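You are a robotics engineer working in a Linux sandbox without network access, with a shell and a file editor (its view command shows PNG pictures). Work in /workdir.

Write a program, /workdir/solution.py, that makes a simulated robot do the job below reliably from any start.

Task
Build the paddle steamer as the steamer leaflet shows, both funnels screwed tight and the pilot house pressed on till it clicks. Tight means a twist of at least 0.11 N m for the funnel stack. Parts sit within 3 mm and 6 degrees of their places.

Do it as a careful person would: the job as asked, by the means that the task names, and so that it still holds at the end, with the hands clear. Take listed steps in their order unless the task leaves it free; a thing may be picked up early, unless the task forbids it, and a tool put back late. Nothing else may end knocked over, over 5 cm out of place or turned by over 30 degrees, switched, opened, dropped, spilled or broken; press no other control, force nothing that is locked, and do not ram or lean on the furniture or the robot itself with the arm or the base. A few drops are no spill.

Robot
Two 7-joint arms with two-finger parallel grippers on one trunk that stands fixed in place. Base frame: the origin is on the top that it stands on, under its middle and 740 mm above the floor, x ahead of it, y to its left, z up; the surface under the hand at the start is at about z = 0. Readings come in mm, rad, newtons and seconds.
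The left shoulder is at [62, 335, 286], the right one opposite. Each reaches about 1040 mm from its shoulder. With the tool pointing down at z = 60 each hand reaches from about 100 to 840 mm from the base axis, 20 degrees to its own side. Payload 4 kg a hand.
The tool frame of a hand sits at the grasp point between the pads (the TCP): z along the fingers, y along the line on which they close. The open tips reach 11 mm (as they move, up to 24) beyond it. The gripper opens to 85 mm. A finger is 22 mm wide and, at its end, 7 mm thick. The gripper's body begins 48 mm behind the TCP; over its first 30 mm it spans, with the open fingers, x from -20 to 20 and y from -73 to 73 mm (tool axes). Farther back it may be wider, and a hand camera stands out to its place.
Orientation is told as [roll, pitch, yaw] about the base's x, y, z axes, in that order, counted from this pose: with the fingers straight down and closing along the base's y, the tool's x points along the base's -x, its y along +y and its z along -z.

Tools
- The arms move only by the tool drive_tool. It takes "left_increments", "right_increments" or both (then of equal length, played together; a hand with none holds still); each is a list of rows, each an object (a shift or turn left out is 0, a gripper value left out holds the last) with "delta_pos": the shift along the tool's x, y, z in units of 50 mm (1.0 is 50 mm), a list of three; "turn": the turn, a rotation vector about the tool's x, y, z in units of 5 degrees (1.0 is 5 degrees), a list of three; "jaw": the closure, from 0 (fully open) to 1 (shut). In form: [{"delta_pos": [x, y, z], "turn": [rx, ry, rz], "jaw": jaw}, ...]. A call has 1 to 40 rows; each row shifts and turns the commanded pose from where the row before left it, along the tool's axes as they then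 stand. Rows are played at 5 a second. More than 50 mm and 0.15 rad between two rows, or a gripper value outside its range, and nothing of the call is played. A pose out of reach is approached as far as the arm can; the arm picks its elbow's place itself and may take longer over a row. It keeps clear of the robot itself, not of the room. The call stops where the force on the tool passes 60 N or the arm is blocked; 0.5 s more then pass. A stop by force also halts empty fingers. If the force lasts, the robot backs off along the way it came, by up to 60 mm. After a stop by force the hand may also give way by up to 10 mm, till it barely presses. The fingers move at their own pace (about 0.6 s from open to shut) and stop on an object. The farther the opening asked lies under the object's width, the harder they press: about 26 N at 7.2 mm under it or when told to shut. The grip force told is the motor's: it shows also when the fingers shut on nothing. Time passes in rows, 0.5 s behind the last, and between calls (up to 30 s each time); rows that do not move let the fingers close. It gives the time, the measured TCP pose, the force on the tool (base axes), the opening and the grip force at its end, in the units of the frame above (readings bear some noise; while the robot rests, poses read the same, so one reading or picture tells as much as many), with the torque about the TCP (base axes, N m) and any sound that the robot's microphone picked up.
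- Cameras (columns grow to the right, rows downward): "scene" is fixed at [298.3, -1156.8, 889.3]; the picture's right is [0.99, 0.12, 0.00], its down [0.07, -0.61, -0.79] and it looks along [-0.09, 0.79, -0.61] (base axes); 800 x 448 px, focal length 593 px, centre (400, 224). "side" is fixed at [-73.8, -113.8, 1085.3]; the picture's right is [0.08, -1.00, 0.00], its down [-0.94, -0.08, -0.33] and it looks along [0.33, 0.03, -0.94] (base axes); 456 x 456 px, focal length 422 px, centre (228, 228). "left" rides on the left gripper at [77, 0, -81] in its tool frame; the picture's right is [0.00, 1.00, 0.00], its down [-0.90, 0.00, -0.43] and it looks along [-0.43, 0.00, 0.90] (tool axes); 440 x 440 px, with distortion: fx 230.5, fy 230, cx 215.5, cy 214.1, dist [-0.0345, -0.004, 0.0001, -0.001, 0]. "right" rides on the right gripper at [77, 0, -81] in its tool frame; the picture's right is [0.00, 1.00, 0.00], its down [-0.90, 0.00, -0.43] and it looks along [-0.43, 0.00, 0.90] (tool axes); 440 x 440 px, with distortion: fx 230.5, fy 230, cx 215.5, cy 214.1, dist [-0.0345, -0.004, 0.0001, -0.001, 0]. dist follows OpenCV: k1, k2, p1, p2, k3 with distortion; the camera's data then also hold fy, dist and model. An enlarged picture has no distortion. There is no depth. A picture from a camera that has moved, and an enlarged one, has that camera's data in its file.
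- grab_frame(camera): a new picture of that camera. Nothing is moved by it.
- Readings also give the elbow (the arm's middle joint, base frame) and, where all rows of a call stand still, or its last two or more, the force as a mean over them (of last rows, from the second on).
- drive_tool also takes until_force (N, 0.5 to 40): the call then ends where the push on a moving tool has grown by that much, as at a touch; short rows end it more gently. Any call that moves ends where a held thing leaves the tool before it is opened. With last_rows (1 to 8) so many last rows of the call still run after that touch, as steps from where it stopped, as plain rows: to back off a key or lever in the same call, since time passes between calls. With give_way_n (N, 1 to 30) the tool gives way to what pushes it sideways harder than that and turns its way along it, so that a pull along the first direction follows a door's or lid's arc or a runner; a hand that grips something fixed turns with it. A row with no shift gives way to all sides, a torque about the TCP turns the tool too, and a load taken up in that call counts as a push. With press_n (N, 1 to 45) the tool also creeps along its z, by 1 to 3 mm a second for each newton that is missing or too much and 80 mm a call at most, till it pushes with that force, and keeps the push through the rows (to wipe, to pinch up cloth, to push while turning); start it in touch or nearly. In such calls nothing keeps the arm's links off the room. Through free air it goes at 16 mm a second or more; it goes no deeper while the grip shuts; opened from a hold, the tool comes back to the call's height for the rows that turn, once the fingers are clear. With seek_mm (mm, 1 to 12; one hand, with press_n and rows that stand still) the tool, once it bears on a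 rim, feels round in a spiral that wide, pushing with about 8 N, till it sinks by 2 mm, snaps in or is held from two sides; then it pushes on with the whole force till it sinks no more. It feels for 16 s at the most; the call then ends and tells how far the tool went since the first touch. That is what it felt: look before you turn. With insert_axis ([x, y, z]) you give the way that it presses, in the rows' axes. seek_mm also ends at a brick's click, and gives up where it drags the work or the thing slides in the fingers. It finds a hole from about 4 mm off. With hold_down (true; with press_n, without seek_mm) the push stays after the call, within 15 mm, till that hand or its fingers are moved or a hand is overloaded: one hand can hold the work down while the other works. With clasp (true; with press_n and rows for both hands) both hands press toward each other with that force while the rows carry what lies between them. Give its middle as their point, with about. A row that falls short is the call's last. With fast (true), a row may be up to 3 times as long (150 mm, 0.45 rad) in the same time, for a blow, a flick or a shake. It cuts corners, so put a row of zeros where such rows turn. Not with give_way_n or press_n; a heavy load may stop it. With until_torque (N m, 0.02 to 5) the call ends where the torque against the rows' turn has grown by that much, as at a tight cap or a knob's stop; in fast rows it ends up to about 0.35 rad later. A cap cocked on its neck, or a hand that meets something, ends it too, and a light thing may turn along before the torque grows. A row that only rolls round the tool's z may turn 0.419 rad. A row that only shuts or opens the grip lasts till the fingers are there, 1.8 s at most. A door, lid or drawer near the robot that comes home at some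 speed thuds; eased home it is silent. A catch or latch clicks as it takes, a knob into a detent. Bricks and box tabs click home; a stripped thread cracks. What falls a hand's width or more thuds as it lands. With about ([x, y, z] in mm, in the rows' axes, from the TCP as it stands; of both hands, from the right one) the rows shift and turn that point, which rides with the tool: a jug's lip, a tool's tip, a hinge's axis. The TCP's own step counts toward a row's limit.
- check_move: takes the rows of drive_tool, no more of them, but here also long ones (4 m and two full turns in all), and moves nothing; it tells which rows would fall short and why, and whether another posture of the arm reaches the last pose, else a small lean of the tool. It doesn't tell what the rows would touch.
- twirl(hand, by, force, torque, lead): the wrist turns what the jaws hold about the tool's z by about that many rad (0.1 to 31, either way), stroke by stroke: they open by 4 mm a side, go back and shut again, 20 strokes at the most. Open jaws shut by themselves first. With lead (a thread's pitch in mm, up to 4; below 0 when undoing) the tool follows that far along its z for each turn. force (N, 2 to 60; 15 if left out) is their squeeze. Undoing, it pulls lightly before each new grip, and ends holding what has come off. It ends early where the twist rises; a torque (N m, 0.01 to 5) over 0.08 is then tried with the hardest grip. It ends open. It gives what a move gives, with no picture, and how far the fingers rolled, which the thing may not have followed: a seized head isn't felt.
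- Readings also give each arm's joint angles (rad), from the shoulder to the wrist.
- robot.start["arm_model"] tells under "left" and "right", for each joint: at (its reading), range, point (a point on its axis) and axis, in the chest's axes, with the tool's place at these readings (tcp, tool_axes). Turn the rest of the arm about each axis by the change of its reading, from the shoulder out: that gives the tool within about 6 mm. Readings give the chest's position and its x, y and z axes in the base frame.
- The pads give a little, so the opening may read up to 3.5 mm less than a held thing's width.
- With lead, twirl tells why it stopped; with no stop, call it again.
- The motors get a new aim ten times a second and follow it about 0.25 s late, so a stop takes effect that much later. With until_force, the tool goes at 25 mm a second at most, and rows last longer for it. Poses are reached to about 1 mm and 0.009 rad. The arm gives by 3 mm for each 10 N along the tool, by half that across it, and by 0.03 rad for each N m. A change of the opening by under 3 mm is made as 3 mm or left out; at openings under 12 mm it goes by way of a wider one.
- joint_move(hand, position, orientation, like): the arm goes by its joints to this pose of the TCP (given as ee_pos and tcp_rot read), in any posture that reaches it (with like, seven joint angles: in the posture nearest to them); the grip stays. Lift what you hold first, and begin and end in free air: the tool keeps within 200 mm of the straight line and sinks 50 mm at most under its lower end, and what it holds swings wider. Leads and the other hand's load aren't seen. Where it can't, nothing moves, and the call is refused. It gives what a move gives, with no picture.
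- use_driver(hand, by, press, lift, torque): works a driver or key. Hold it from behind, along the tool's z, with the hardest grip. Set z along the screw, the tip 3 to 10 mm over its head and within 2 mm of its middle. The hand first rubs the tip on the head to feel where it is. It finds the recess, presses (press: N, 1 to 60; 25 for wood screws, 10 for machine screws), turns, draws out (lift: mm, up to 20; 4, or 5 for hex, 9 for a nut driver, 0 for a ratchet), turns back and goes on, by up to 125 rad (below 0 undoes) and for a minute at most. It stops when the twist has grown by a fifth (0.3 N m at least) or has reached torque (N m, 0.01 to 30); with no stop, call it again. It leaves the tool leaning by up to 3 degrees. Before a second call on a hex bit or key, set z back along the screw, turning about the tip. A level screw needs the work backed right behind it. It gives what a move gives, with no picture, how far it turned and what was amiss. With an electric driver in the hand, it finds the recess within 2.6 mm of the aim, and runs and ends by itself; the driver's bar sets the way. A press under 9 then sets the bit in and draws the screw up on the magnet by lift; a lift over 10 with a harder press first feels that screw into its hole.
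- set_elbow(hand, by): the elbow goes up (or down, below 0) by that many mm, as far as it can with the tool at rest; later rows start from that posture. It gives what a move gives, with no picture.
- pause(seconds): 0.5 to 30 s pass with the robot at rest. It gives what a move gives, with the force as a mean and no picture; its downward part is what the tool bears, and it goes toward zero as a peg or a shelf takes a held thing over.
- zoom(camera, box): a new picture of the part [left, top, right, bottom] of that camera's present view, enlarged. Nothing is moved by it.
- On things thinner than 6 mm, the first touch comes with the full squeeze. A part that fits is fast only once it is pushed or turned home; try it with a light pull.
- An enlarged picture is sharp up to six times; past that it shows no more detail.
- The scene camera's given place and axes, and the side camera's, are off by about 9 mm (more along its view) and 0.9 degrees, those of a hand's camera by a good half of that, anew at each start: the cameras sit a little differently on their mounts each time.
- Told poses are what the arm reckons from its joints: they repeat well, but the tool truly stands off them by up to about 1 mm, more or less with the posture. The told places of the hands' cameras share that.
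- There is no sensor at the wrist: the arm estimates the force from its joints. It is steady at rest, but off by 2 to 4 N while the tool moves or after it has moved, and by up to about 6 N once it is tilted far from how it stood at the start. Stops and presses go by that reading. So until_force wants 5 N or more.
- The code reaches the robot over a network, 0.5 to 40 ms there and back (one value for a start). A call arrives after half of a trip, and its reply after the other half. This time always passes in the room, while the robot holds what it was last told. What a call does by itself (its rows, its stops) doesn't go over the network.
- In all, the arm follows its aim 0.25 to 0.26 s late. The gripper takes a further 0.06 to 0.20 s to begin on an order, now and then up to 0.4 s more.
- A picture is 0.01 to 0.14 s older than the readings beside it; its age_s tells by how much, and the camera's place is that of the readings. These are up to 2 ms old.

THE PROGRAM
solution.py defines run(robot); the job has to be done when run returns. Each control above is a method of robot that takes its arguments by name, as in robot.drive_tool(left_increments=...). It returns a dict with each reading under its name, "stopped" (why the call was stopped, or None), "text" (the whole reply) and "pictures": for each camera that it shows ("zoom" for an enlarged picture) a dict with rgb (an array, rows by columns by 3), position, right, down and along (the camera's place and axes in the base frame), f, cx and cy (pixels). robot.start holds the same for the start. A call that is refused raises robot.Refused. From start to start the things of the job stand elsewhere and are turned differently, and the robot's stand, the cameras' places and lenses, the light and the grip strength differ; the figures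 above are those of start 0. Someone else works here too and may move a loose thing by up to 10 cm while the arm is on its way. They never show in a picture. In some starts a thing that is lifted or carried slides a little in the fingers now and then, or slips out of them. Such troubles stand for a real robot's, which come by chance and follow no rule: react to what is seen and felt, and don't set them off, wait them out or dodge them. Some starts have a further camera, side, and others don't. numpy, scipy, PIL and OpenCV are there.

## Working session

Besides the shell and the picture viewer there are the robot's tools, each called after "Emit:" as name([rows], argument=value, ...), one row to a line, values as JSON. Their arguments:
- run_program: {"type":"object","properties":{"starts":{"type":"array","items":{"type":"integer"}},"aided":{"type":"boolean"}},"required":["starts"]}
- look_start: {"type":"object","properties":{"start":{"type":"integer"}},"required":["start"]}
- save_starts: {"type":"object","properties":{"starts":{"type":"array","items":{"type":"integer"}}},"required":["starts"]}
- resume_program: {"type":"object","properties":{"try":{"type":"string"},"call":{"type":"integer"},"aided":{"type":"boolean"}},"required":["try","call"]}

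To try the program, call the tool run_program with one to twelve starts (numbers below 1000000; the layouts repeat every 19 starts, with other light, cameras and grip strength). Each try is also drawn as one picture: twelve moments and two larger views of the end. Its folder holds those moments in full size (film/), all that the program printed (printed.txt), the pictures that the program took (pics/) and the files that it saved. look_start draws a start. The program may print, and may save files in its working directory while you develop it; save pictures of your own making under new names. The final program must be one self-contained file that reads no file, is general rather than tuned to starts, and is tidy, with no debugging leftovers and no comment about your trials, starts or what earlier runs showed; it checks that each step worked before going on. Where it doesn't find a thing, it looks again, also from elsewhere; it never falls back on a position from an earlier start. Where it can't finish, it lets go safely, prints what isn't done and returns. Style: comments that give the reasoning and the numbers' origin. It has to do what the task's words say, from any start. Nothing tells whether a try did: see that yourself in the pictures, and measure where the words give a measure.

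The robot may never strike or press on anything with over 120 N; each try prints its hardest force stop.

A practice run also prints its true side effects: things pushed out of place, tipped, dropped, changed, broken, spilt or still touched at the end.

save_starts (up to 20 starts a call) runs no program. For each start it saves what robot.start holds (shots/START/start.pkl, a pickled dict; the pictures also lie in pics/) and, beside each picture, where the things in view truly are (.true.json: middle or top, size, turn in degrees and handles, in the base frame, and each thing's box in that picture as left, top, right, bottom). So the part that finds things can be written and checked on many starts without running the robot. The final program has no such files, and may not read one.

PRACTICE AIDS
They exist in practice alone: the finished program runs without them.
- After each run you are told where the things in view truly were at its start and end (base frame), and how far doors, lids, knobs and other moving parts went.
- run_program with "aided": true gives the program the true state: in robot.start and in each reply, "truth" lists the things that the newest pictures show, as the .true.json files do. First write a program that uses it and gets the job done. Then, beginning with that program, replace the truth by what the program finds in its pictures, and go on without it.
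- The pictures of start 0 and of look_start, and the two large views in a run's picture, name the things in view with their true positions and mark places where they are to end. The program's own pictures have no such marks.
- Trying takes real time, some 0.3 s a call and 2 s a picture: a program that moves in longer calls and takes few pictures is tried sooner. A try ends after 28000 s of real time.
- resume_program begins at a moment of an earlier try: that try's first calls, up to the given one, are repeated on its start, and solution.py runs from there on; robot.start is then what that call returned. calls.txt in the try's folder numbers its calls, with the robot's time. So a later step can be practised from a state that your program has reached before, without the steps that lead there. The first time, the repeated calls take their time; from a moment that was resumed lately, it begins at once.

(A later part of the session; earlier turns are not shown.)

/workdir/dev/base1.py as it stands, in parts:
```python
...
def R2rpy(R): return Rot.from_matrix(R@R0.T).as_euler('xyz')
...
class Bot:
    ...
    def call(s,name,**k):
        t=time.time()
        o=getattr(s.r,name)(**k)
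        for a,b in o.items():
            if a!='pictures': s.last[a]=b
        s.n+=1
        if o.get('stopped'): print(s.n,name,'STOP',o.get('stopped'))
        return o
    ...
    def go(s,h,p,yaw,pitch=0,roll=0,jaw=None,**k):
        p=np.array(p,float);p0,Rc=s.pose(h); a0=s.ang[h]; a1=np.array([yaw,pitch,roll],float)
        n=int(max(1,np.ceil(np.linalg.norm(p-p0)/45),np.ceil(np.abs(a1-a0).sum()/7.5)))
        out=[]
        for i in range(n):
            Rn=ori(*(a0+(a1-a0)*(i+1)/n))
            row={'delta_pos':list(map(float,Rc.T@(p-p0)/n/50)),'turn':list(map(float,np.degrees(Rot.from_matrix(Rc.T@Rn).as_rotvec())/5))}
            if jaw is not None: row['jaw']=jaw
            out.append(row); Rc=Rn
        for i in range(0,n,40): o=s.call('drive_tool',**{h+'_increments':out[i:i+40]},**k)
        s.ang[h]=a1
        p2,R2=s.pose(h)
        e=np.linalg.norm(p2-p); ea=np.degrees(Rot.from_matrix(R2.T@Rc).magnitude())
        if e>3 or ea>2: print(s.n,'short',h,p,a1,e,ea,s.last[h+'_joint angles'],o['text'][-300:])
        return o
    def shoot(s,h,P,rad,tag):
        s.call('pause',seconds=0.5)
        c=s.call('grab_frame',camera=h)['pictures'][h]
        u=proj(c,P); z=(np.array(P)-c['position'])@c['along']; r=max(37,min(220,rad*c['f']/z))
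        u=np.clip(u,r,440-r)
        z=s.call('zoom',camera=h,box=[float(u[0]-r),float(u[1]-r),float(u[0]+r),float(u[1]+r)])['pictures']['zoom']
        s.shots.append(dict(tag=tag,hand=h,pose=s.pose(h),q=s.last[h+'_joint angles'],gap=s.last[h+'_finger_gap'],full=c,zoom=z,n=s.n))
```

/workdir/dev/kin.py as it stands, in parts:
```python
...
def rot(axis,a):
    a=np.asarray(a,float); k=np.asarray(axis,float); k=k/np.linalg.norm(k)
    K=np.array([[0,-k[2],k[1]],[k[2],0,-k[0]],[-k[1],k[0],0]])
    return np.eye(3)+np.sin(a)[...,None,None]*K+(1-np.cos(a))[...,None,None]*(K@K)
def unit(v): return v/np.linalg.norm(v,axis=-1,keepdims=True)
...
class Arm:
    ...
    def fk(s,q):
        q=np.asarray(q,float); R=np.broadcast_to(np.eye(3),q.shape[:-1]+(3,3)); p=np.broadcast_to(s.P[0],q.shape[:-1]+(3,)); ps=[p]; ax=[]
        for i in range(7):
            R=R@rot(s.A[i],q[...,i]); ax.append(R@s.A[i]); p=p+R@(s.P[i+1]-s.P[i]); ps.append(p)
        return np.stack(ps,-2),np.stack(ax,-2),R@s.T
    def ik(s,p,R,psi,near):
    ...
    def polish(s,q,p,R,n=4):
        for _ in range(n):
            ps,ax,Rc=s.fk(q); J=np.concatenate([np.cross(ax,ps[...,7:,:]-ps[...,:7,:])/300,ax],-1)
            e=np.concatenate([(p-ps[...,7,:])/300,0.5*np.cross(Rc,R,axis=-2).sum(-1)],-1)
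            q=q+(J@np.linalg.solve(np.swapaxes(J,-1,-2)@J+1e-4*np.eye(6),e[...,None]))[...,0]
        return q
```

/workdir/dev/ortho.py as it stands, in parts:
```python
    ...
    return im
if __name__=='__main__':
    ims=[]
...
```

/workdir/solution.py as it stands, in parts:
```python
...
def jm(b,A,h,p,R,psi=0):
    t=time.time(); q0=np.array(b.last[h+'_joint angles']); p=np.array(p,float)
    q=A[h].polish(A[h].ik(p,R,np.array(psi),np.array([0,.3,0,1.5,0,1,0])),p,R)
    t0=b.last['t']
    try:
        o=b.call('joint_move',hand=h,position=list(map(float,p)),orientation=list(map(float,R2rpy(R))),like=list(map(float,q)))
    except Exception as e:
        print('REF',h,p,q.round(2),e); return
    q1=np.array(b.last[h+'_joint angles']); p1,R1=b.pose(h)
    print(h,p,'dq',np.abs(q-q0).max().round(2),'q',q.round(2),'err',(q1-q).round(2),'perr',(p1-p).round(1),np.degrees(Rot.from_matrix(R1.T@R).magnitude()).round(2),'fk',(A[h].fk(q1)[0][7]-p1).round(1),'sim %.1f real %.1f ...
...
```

View /workdir/v/a.png

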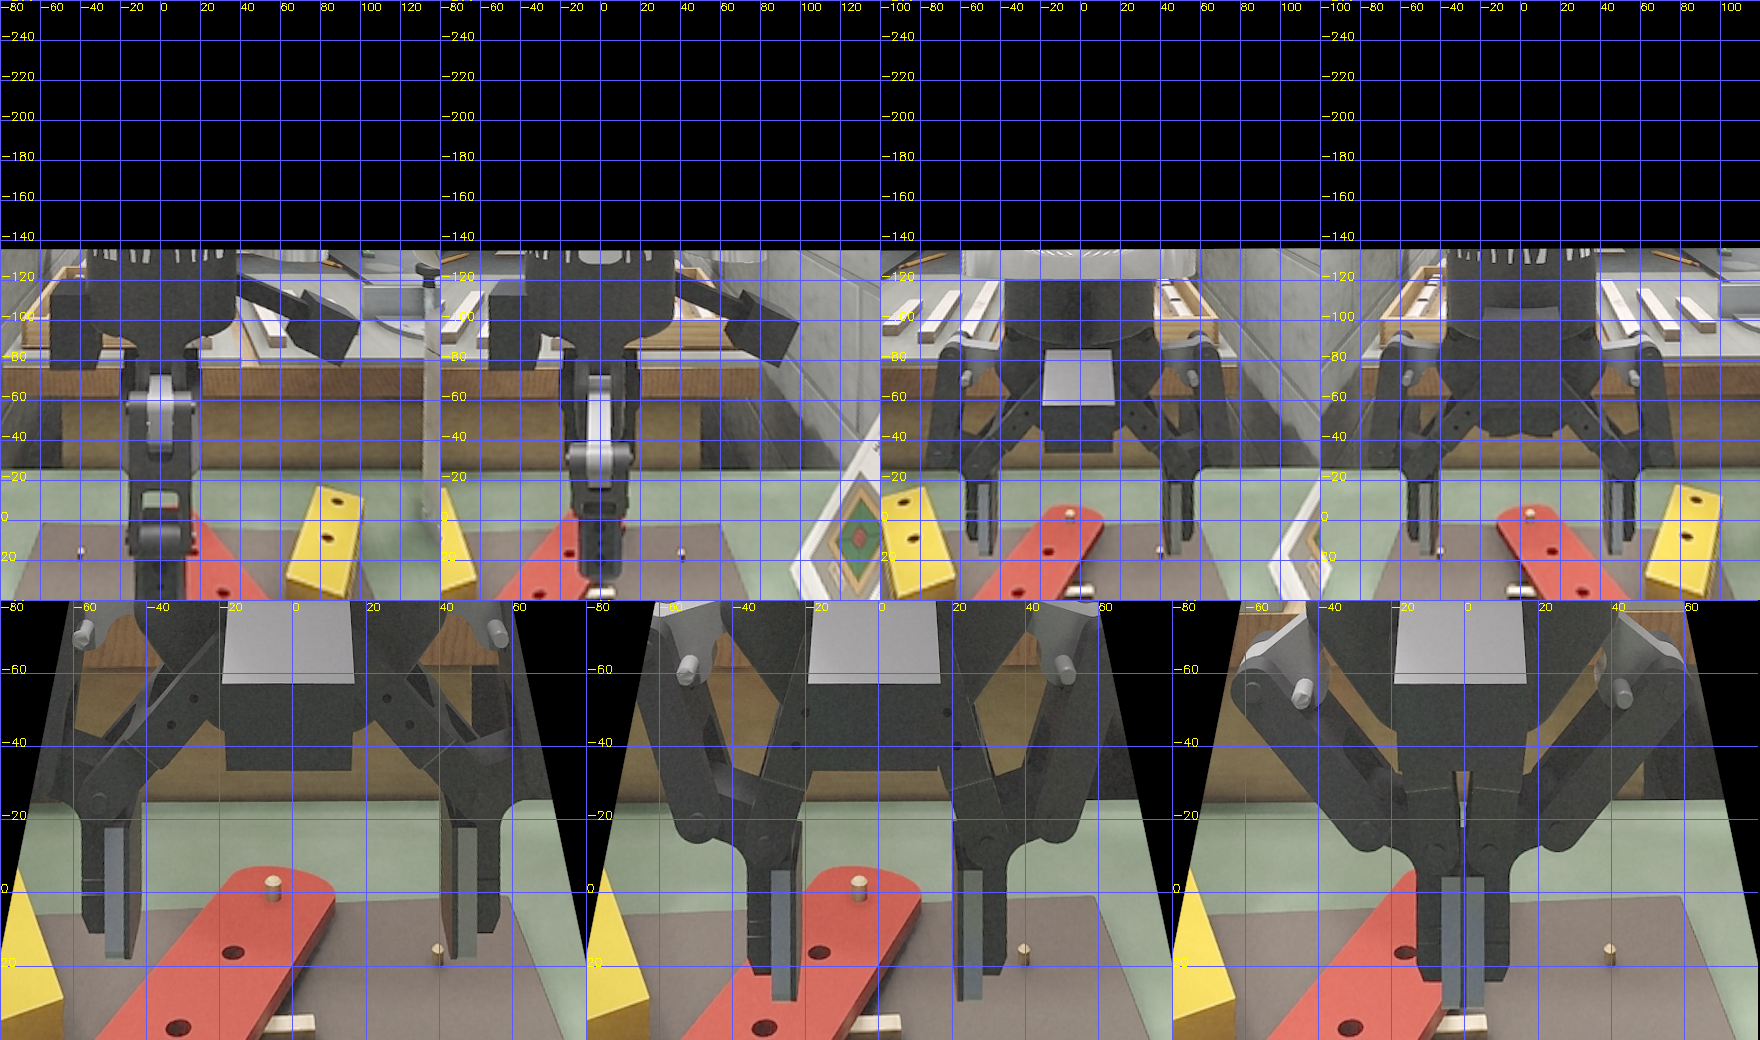

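```bash
cd /workdir; cat > dev/explore_lib.py <<'E'
def frame(R=np.eye(3),p=(0,0,0)):
    T=np.eye(4);T[:3,:3]=R;T[:3,3]=p;return T
def tip(g): return 24-57.15+np.sqrt(57.15**2-(g/2-5.3)**2)
def hand_balls(g):
    t=tip(g);B=[]
    for s in (-1,1):
        for x in (-11,0,11):
            B+=[(x,s*g/2,t,0),(x,s*(g/2+7),t,0)]+[(x,s*(g/2+y),t-z,0) for z in (7,17,27,36) for y in (0,13)]
        k=np.array([s*(g/2+16),t-49]);e=np.array([s*(48+g/8),-62-g/8])
        B+=[(x,*(k+(e-k)*f),14) for x in (-5,5) for f in (0,.5,1)]
    B+=[(0,y,-68,20) for y in (-20,0,20)]+[(0,0,z,39) for z in (-112,-140,-175,-210,-250)]+[(-40,0,-88,22),(-40,0,-104,22),(81,0,-95,24),(50,0,-110,15),(58,22,-165,32),(58,-22,-165,32)]
    return np.array(B,float)
def balls(arm,q,g):
    ps,_,R=arm.fk(q);H=hand_balls(g)
    hp=ps[...,7,None,:]+H[:,:3]@np.swapaxes(R,-1,-2)
    f=np.linspace(0,1,6)[1:,None]
    up=ps[...,1,None,:]*(1-f)+ps[...,3,None,:]*f; lo=ps[...,3,None,:]*(1-f)+ps[...,5,None,:]*f
    return np.concatenate([up,lo,hp],-2),np.r_[52,52,52,60,70,55,48,45,48,58,H[:,3]]
def sdf(P,T,half,r=0):
    d=np.abs((P-T[:3,3])@T[:3,:3])-half+[r,r,0]
    a=np.hypot(np.maximum(d[...,0],0),np.maximum(d[...,1],0))+np.minimum(np.maximum(d[...,0],d[...,1]),0)-r;b=d[...,2]
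    return np.hypot(np.maximum(a,0),np.maximum(b,0))+np.minimum(np.maximum(a,b),0)
class Ex(Bot):
    def __init__(s,robot,d,T):
        Bot.__init__(s,robot); s.A={h:Arm(robot.start,h) for h in ('left','right')}
        bx=lambda c,h,R=np.eye(3),r=0:(frame(R,c),np.array(h,float),r)
        s.S=[bx((300,0,-50),(2000,2000,50)),bx((300,650+d,0),(2000,100,2000)),bx((800,0,0),(100,2000,2000)),bx((300,-1150+d,0),(1000,500,160)),
             bx((0,0,50),(75,50,80),r=30),bx((-110,0,350),(60,50,350)),bx((60,330,100),(50,50,240),r=50),bx((60,-330,100),(50,50,240),r=50)]
        Rl=rot([0,1,0],np.radians(27)); s.S.append(bx(np.array([495,0,0])+Rl@[100,0,150],(100,2000,155),Rl))
        for t in T:
            if 'leaf' in t['name'] or 'log' in t['name']: continue
            hs=np.array(t['size'])/2.
            if t['tilt']>30: hs=np.ones(3)*hs.max()
            s.S.append(bx(t['centre'],hs,rot([0,0,1],np.radians(t['yaw']))))
    def q(s,h): return np.array(s.last[h+'_joint angles'])
    def clear(s,h,q):
        P,r=balls(s.A[h],q,85); o='left' if h=='right' else 'right'; Po,ro=balls(s.A[o],s.q(o),85); Po,ro=Po[ro>15],ro[ro>15]
        c=np.full(P.shape[:-1],1e3)
        for i,x in enumerate(s.S):
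            e=sdf(P,*x)-r
            if i in(6,7): e[...,:3]=1e3
            c=np.minimum(c,e)
        c=c.min(-1); big=r>10
        return np.minimum(c,(np.linalg.norm(P[...,big,None,:]-Po,axis=-1)-r[big,None]-ro).min((-1,-2))-10)
    def jm(s,h,q):
        ps,_,R=s.A[h].fk(q)
        return s.call('joint_move',hand=h,position=list(map(float,ps[7])),orientation=list(map(float,R2rpy(R))),like=list(map(float,q)))
    def free(s,h,a,b): return s.clear(h,np.linspace(a,b,int(np.abs(a-b).max()/0.06)+3)[1:]).min()>5
    def reach(s,h,ps,Rs,cost=0):
        A=s.A[h];q0=s.q(h);psi=np.radians([-60,-30,0,30,60])
        p=np.repeat(ps,5,0);R=np.repeat(Rs,5,0);psi=np.tile(psi,len(ps));cost=np.repeat(cost+np.zeros(len(ps)),5)
        q=A.ik(p,R,psi,np.array([0,.3,0,1.5,0,1,0]));ok=((q>A.range[:,0]+.1)&(q<A.range[:,1]-.1)).all(1)
        q,p,R,cost,psi=q[ok],p[ok],R[ok],cost[ok],psi[ok]
        if not len(q): return False
        q=A.polish(q,p,R);c=np.abs(q-q0).max(1)+.5*np.abs(psi)+cost+1e3*(s.clear(h,q)<12)
        for i in np.argsort(c)[:12]:
            if c[i]>900: break
            try:
                if s.free(h,q0,q[i]): s.jm(h,q[i]);return True
                m=(q0+q[i])/2;pm,_,Rm=A.fk(m)
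                for up in (60,120,200):
                    v=A.polish(m,pm[7]+[0,0,up],Rm,6)
                    if s.free(h,q0,v) and s.free(h,v,q[i]): s.jm(h,v);s.jm(h,q[i]);return True
            except s.r.Refused as e: print('refused',e)
        return False
    def view(s,h,c,dist,az,el,rad,tag):
        dirn=np.array([np.cos(el)*np.cos(az),np.cos(el)*np.sin(az),np.sin(el)]);ps=[];Rs=[];cost=[]
        for k in (1,1.25,1.6):
          for roll in np.radians(np.arange(0,360,30)):
            for off in (0,0.3):
                z=-dirn;x=unit(np.cross(z,[.01,1,.02]));Rc=np.c_[x,np.cross(z,x),z]@rot([0,0,1],roll)@rot([1,0,0],-off)
                Ct=np.c_[[0,1,0],[-.9026,0,-.4305],[-.4305,0,.9026]];R=Rc@Ct.T
                ps.append(c+dirn*dist*k-R@[77,0,-81]);Rs.append(R);cost.append(4*(k-1))
        if s.reach(h,np.array(ps),np.array(Rs),np.array(cost)): s.shoot(h,c,rad,tag);return True
        print('no view',tag,az,el)
    def park(s,h):
        q=np.array([0,-.3,0,1.6,0,1.3,s.q(h)[6]]);q0=s.q(h)
        if not s.free(h,q0,q): print('park not free')
        s.jm(h,q)
E
cat dev/base1.py dev/kin.py dev/explore_lib.py > solution.py; cat >> solution.py <<'E'
def run(robot):
    T=robot.start['truth']
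    d=[t for t in T if t['name']=='tower leaflet'][0]['centre'][1]+275
    b=Ex(robot,d,T)
    for h in ('left','right'): b.park(h)
    for h,sg in (('left',1),('right',-1)):
        for t in T:
            if 'leaflet' in t['name'] or 'log' in t['name'] or 'board' in t['name']: continue
            c=np.array(t['centre'])
            hull='hull' in t['name']
            if not hull and (c[1]-d)*sg<0: continue
            rad=np.linalg.norm(t['size'])/2*1.1
            y0=np.radians(t['yaw'])
            for az,el in ((0,89),(0,45),(90,45),(180,45),(270,45)):
                if b.view(h,c,230 if hull else 160,y0+np.radians(az),np.radians(el),rad,t['name']) and hull:
                    Rh=Rot.from_euler('z',t['yaw'],degrees=True).as_matrix()
                    for x in (-120,-30,115): b.shoot(h,c*[1,1,0]+Rh@[x,0,40 if x!=-30 else 70],60,'hull%d'%x)
        b.park(h)
    pickle.dump(b.shots,open('shots.pkl','wb'))
E
```

```text
(no output)
```

Emit:
run_program(starts=[18,9], aided=true)

```text
start 18: the program ran to its end; ended at 326 s after 316 calls; force stops 0; side effects: none; picture: runs/006_start18/film.png
truly, at the start (base frame, mm): steamer hull middle [275.0, 140.0, 54.0], turned -29.0 degrees; saloon block middle [216.0, 595.0, 24.0], turned 157.0 degrees; promenade deck middle [326.0, 493.0, 21.0], turned -97.0 degrees; berth block middle [210.0, -285.0, 22.0], turned 64.0 degrees; steamer roof middle [323.0, -279.0, 23.0], turned -68.0 degrees; paddle wheel middle [439.0, 539.0, 33.0], turned -12.0 degrees; toy barrel middle [220.0, 361.0, 11.0], turned 173.0 degrees; toy barrel middle [491.0, 379.0, 11.0], turned -87.0 degrees; toy flagstaff middle [287.0, -97.0, 44.0], turned 23.0 degrees; funnel stack middle [266.0, -153.0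, 21.0], turned -136.0 degrees; funnel stack middle [222.0, -92.0, 21.0], turned 34.0 degrees; pilot house middle [360.0, -90.0, 24.0], turned -26.0 degrees; tower leaflet middle [604.0, -75.0, 133.0], turned -90.0 degrees; steamer leaflet middle [604.0, 385.0, 133.0], turned -90.0 degrees; fittings board middle [327.0, -201.0, 9.0], turned -93.0 degrees; deck board middle [331.0, 495.0, 9.0], turned -97.0 degrees
truly, at the end (base frame, mm): steamer hull middle [275.0, 140.0, 54.0], turned -29.0 degrees; saloon block middle [216.0, 595.0, 24.0], turned 157.0 degrees; promenade deck middle [326.0, 493.0, 21.0], turned -97.0 degrees; berth block middle [210.0, -285.0, 22.0], turned 64.0 degrees; steamer roof middle [323.0, -279.0, 23.0], turned -68.0 degrees; paddle wheel middle [439.0, 539.0, 33.0], turned -12.0 degrees; toy barrel middle [220.0, 361.0, 11.0], turned 173.0 degrees; toy barrel middle [491.0, 379.0, 11.0], turned -87.0 degrees; toy flagstaff middle [287.0, -97.0, 44.0], turned 23.0 degrees; funnel stack middle [266.0, -153.0, 21.0], turned -136.0 degrees; funnel stack middle [222.0, -92.0, 21.0], turned 34.0 degrees; pilot house middle [360.0, -90.0, 24.0], turned -26.0 degrees; long notched log middle [407.0, -550.0, 145.0], turned -91.0 degrees; long notched log middle [372.0, -549.0, 145.0], turned -91.0 degrees; long notched log middle [442.0, -550.0, 145.0], turned -90.0 degrees; long notched log middle [477.0, -551.0, 145.0], turned -90.0 degrees
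truly, parts that move: mitre gauge head turns from 0 (shut) to 60 (open) degrees: -0 at the start, -0 to -0 on the way, -0 at the end; mitre lock knob turns from 0 (shut) to 120 (open) degrees: -0 at the start, -0 to -0 on the way, -0 at the end
no view steamer hull 2.6354471705114375 0.7853981633974483
no view saloon block 4.310963252425994 0.7853981633974483
no view saloon block 7.452555906015787 0.7853981633974483
no view paddle wheel -0.20943951023931956 0.7853981633974483
no view toy barrel 3.01941960595019 0.7853981633974483
no view toy barrel 0.05235987755982996 0.7853981633974483
refused it found no way there; nothing moved
refused it found no way there; nothing moved
refused it found no way there; nothing moved
refused it found no way there; nothing moved
refused it found no way there; nothing moved
no view steamer hull 1.064650843716541 0.7853981633974483
no view berth block 4.258603374866164 0.7853981633974483
no view steamer roof 3.5255650890285457 0.7853981633974483
no view funnel stack -2.3736477827122884 0.7853981633974483

start 9: the program ran to its end; ended at 359 s after 352 calls; force stops 0; side effects: none; picture: runs/006_start9/film.png
truly, at the start (base frame, mm): steamer hull middle [324.0, 147.0, 54.0], turned -148.0 degrees; saloon block middle [177.0, 514.0, 24.0], turned 17.0 degrees; promenade deck middle [313.0, 466.0, 21.0], turned -82.0 degrees; berth block middle [186.0, -127.0, 22.0], turned 2.0 degrees; steamer roof middle [308.0, -125.0, 26.0], turned 104.0 degrees; paddle wheel middle [397.0, 540.0, 33.0], turned 143.0 degrees; toy barrel middle [200.0, 422.0, 24.0], turned -40.0 degrees; toy barrel middle [371.0, 357.0, 24.0], turned 48.0 degrees; toy flagstaff middle [254.0, 6.0, 5.0], turned 168.0 degrees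; funnel stack middle [267.0, -352.0, 12.0], turned 49.0 degrees; funnel stack middle [385.0, -156.0, 21.0], turned 179.0 degrees; pilot house middle [410.0, -331.0, 14.0], turned -8.0 degrees; steamer leaflet middle [604.0, 385.0, 133.0], turned -90.0 degrees; deck board middle [317.0, 469.0, 9.0], turned -82.0 degrees; tower leaflet middle [604.0, -75.0, 133.0], turned -90.0 degrees; fittings board middle [325.0, -165.0, 9.0], turned -90.0 degrees
truly, at the end (base frame, mm): steamer hull middle [324.0, 147.0, 54.0], turned -148.0 degrees; saloon block middle [177.0, 514.0, 24.0], turned 17.0 degrees; promenade deck middle [313.0, 466.0, 21.0], turned -82.0 degrees; berth block middle [186.0, -127.0, 22.0], turned 2.0 degrees; steamer roof middle [308.0, -125.0, 26.0], turned 104.0 degrees; paddle wheel middle [397.0, 540.0, 33.0], turned 143.0 degrees; toy barrel middle [200.0, 422.0, 24.0], turned -40.0 degrees; toy barrel middle [371.0, 357.0, 24.0], turned 48.0 degrees; toy flagstaff middle [254.0, 6.0, 5.0], turned 168.0 degrees; funnel stack middle [267.0, -352.0, 12.0], turned 49.0 degrees; funnel stack middle [385.0, -156.0, 21.0], turned 179.0 degrees; pilot house middle [410.0, -331.0, 14.0], turned -8.0 degrees; long notched log middle [407.0, -550.0, 145.0], turned -91.0 degrees; long notched log middle [372.0, -549.0, 145.0], turned -90.0 degrees; long notched log middle [442.0, -550.0, 145.0], turned -90.0 degrees; long notched log middle [477.0, -550.0, 145.0], turned -90.0 degrees
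truly, parts that move: mitre gauge head turns from 0 (shut) to 60 (open) degrees: -0 at the start, -0 to -0 on the way, -0 at the end
no view promenade deck 3.2812189937493397 0.7853981633974483
no view toy barrel 4.014257279586958 0.7853981633974483
no view funnel stack 3.9968039870670147 0.7853981633974483
no view pilot house -0.13962634015954636 0.7853981633974483
no view pilot house 3.0019663134302466 0.7853981633974483
```

```bash
cd /workdir; ls -la --time-style=full-iso runs/00[67]*/ | grep -v film
```

```text
runs/006_start18/:
total 91120
drwxr-xr-x 4 agent agent     4096 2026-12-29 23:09:06.608111297 +0000 .
drwxr-xr-x 8 agent agent     4096 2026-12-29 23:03:55.708099934 +0000 ..
-rw-r--r-- 1 agent agent     6063 1970-01-01 00:00:00.000000000 +0000 calls.txt
drwxr-xr-x 2 agent agent    12288 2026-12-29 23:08:53.604110822 +0000 pics
-rw-r--r-- 1 agent agent      808 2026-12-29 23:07:55.120108684 +0000 printed.txt
-rw-r--r-- 1 agent agent 91853317 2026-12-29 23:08:56.560110930 +0000 shots.pkl
-rw-r--r-- 1 agent agent    10666 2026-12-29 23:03:55.213710805 +0000 solution.py

runs/006_start9/:
total 103684
drwxr-xr-x 4 agent agent      4096 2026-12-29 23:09:31.564112209 +0000 .
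drwxr-xr-x 8 agent agent      4096 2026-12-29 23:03:55.708099934 +0000 ..
-rw-r--r-- 1 agent agent      6878 1970-01-01 00:00:00.000000000 +0000 calls.txt
drwxr-xr-x 2 agent agent     20480 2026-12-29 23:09:20.030660244 +0000 pics
-rw-r--r-- 1 agent agent       294 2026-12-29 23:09:13.764111558 +0000 printed.txt
-rw-r--r-- 1 agent agent 104642987 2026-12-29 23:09:21.728111849 +0000 shots.pkl
-rw-r--r-- 1 agent agent     10666 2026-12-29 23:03:55.745220443 +0000 solution.py
```

```bash
cd /workdir; df -h . | tail -1; cat > dev/showtag.py <<'E'
import pickle,sys,numpy as np,cv2
def load(rs): 
    S=[]
    for r in rs:
        for i,s in enumerate(pickle.load(open(f'runs/{r}/shots.pkl','rb'))): s['id']=f'{r[-2:]}:{i}'; S.append(s)
    return S
def grid(ims,cols,out='v/a.png',size=None):
    if size: ims=[cv2.resize(i,(size,size),interpolation=cv2.INTER_AREA) for i in ims]
    h=max(i.shape[0] for i in ims);w=max(i.shape[1] for i in ims);n=(len(ims)+cols-1)//cols
    G=np.zeros((n*h,cols*w,3),'u1')
    for k,i in enumerate(ims): G[k//cols*h:k//cols*h+i.shape[0],k%cols*w:k%cols*w+i.shape[1]]=i
    cv2.imwrite(out,G[...,::-1])
if __name__=='__main__':
    S=load(['006_start18','006_start9']); ims=[]
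    for s in S:
        if any(t in s['tag'] for t in sys.argv[3:]):
            im=(255*(s['zoom']['rgb']/255.)**0.75).astype('u1'); cv2.putText(im,s['id'],(5,25),0,.8,(255,255,0),2); ims.append(im)
    grid(ims,int(sys.argv[1]),size=int(sys.argv[2]))
E
python3 dev/showtag.py 6 300 funnel house
```

```text
/dev/vda        252G  1.8G   80G   3% /
```

View /workdir/v/a.png

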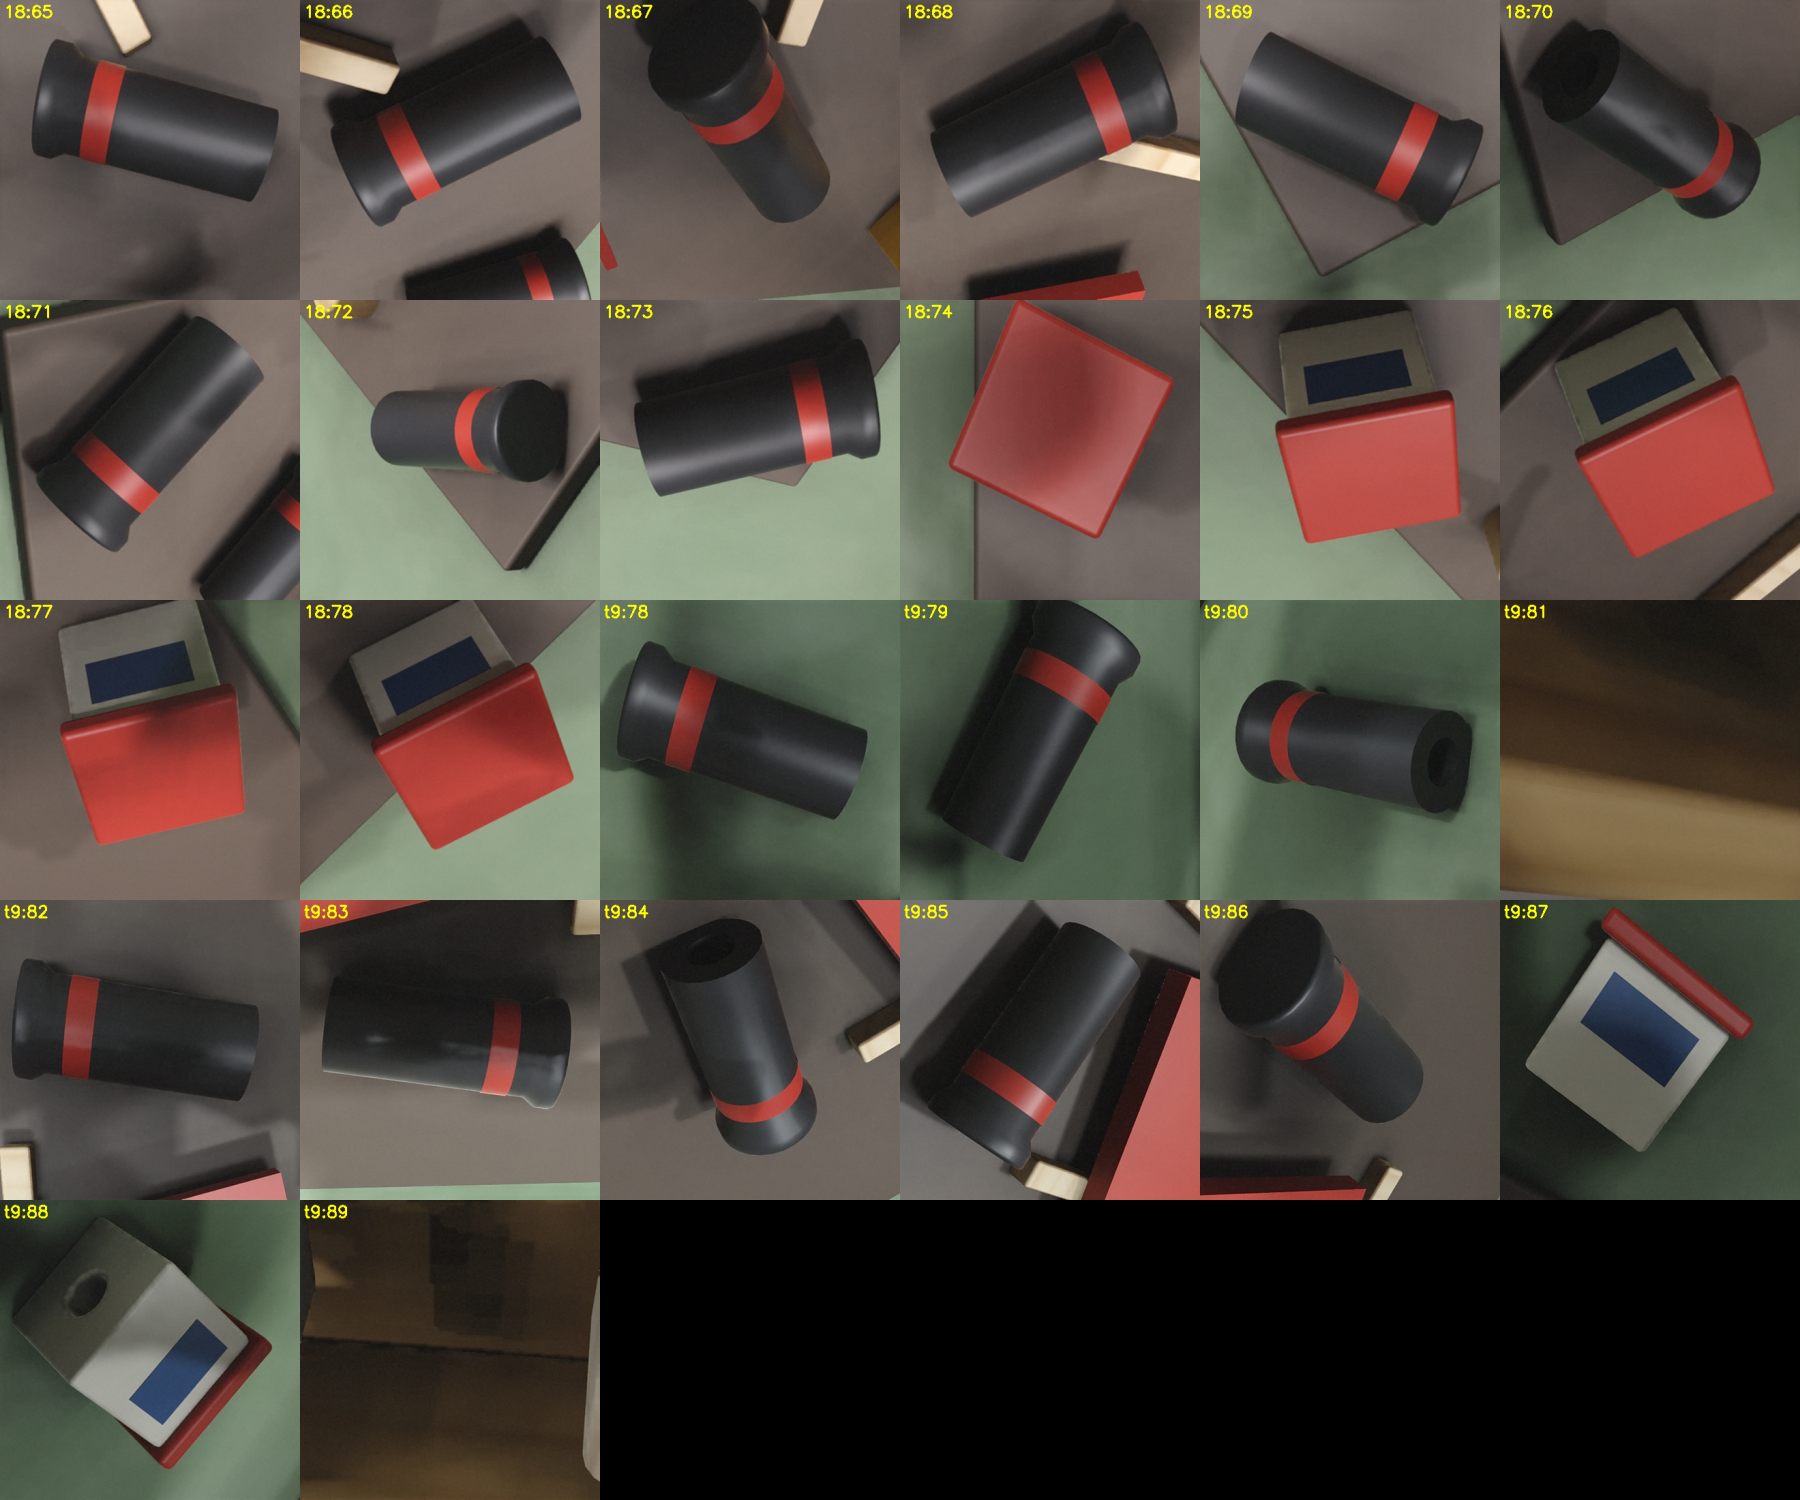

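```bash
cd /workdir; python3 dev/showtag.py 7 256 barrel wheel flag; cp v/a.png v/b.png; python3 dev/showtag.py 7 256 saloon deck berth roof
```

```text
(no output)
```

View /workdir/v/b.png

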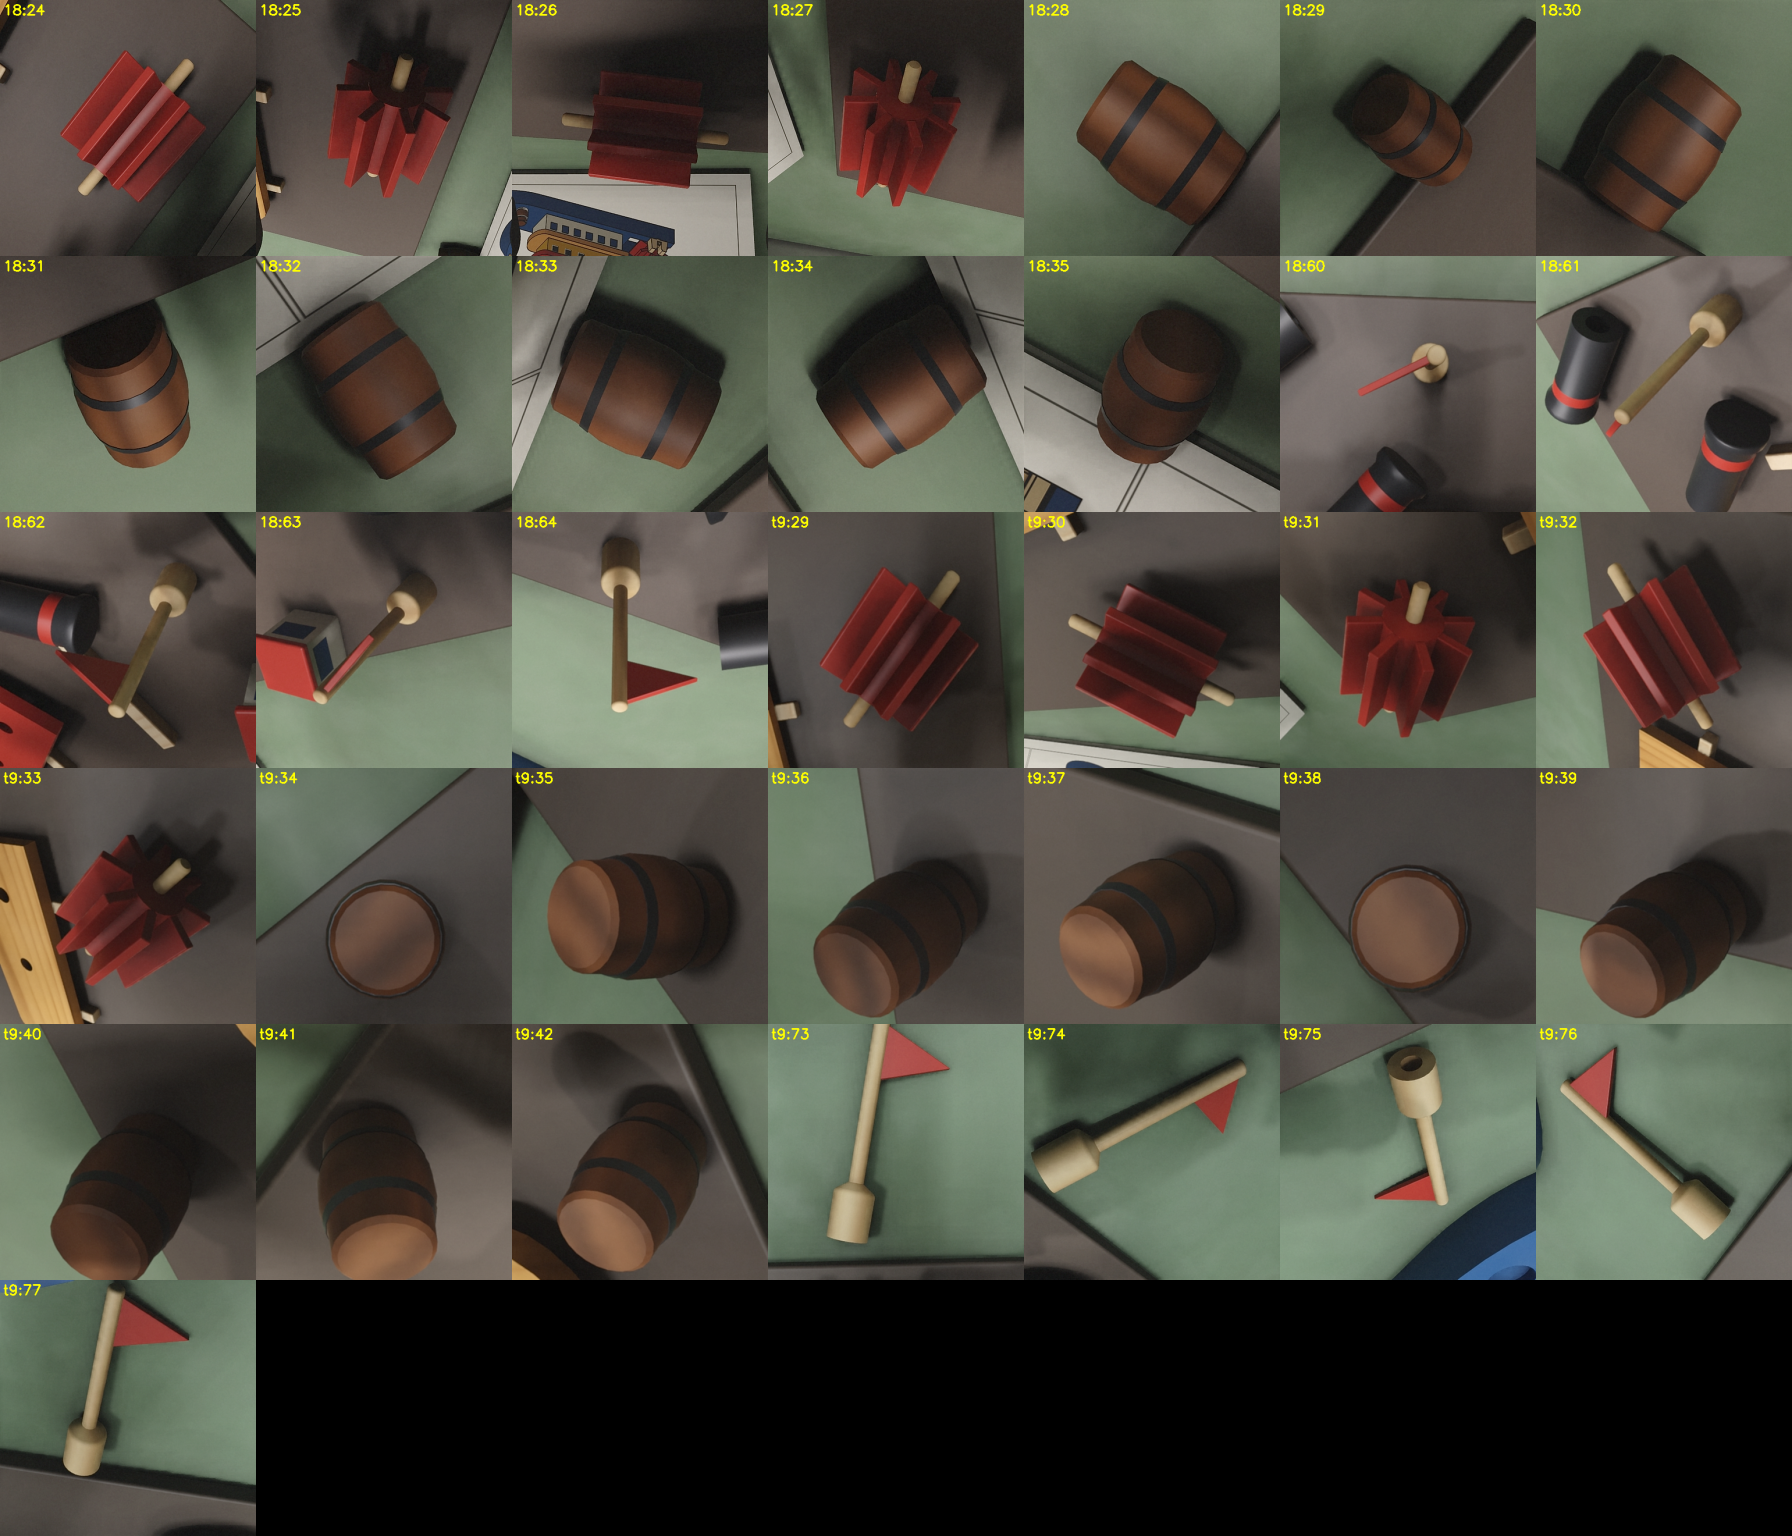

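View /workdir/v/a.png

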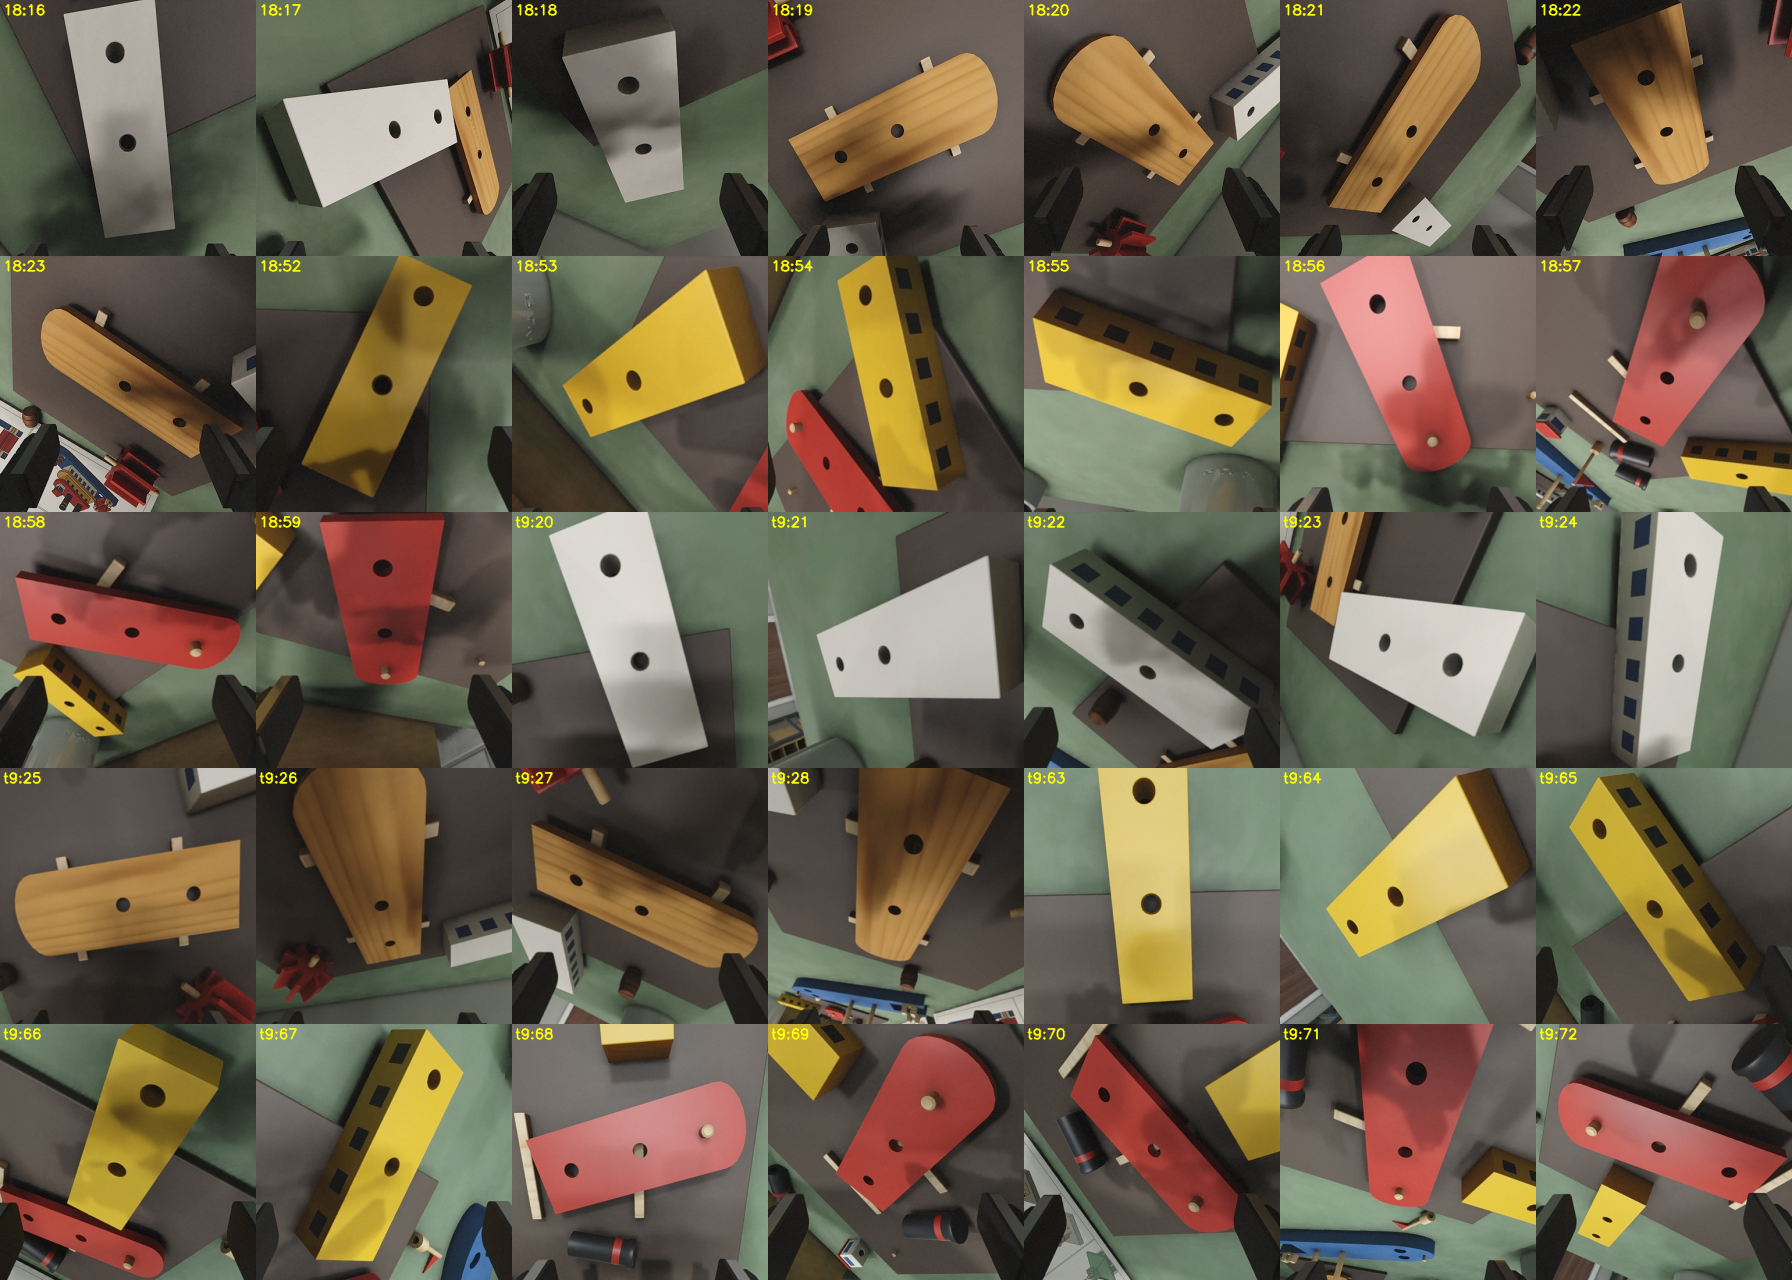

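```bash
cd /workdir; cat > dev/rect.py <<'E'
import numpy as np,cv2,sys
sys.path.insert(0,'dev')
from showtag import *
from scipy.spatial.transform import Rotation as Rot
def rect(c,O,U,V,u0,u1,v0,v1,k,step=10,gam=.7):
    Vv,Uu=np.meshgrid(np.arange(v1,v0,-1/k),np.arange(u0,u1,1/k),indexing='ij')
    P=O+Uu[...,None]*U+Vv[...,None]*V
    d=P-c['position'];w=d@c['along']
    im=cv2.remap(c['rgb'],(c['cx']-.5+c['f']*(d@c['right'])/w).astype('f4'),(c['cy']-.5+c['f']*(d@c['down'])/w).astype('f4'),2)
    im=(255*(im/255.)**gam).astype('u1').copy();o=im.copy()
    for z in range(int(np.ceil(v0/step)*step),v1,step): cv2.line(o,(0,int((v1-z)*k)),(9999,int((v1-z)*k)),(255,255,255))
    for z in range(int(np.ceil(u0/step)*step),u1,step): cv2.line(o,(int((z-u0)*k),0),(int((z-u0)*k),9999),(255,255,255))
    im=cv2.addWeighted(im,.75,o,.25,0)
    for z in range(int(np.ceil(v0/step)*step),v1,step): cv2.putText(im,str(z),(0,int((v1-z)*k)),0,.35,(255,255,0))
    for z in range(int(np.ceil(u0/step)*step),u1,step*(1 if k*step>28 else 2)): cv2.putText(im,str(z),(int((z-u0)*k),10),0,.35,(255,255,0))
    return im
E
python3 - <<'E'
import sys;sys.path.insert(0,'dev')
from showtag import *
S=load(['006_start9'])
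ims=[]
for s in S[:20]:
    im=(255*(s['zoom']['rgb']/255.)**0.75).astype('u1'); cv2.putText(im,s['id'],(5,25),0,.8,(255,255,0),2); ims.append(im)
grid([ims[i] for i in (0,1,2,3,5,6,7,9,10,11,13,15)],4)
E
```

```text
(no output)
```

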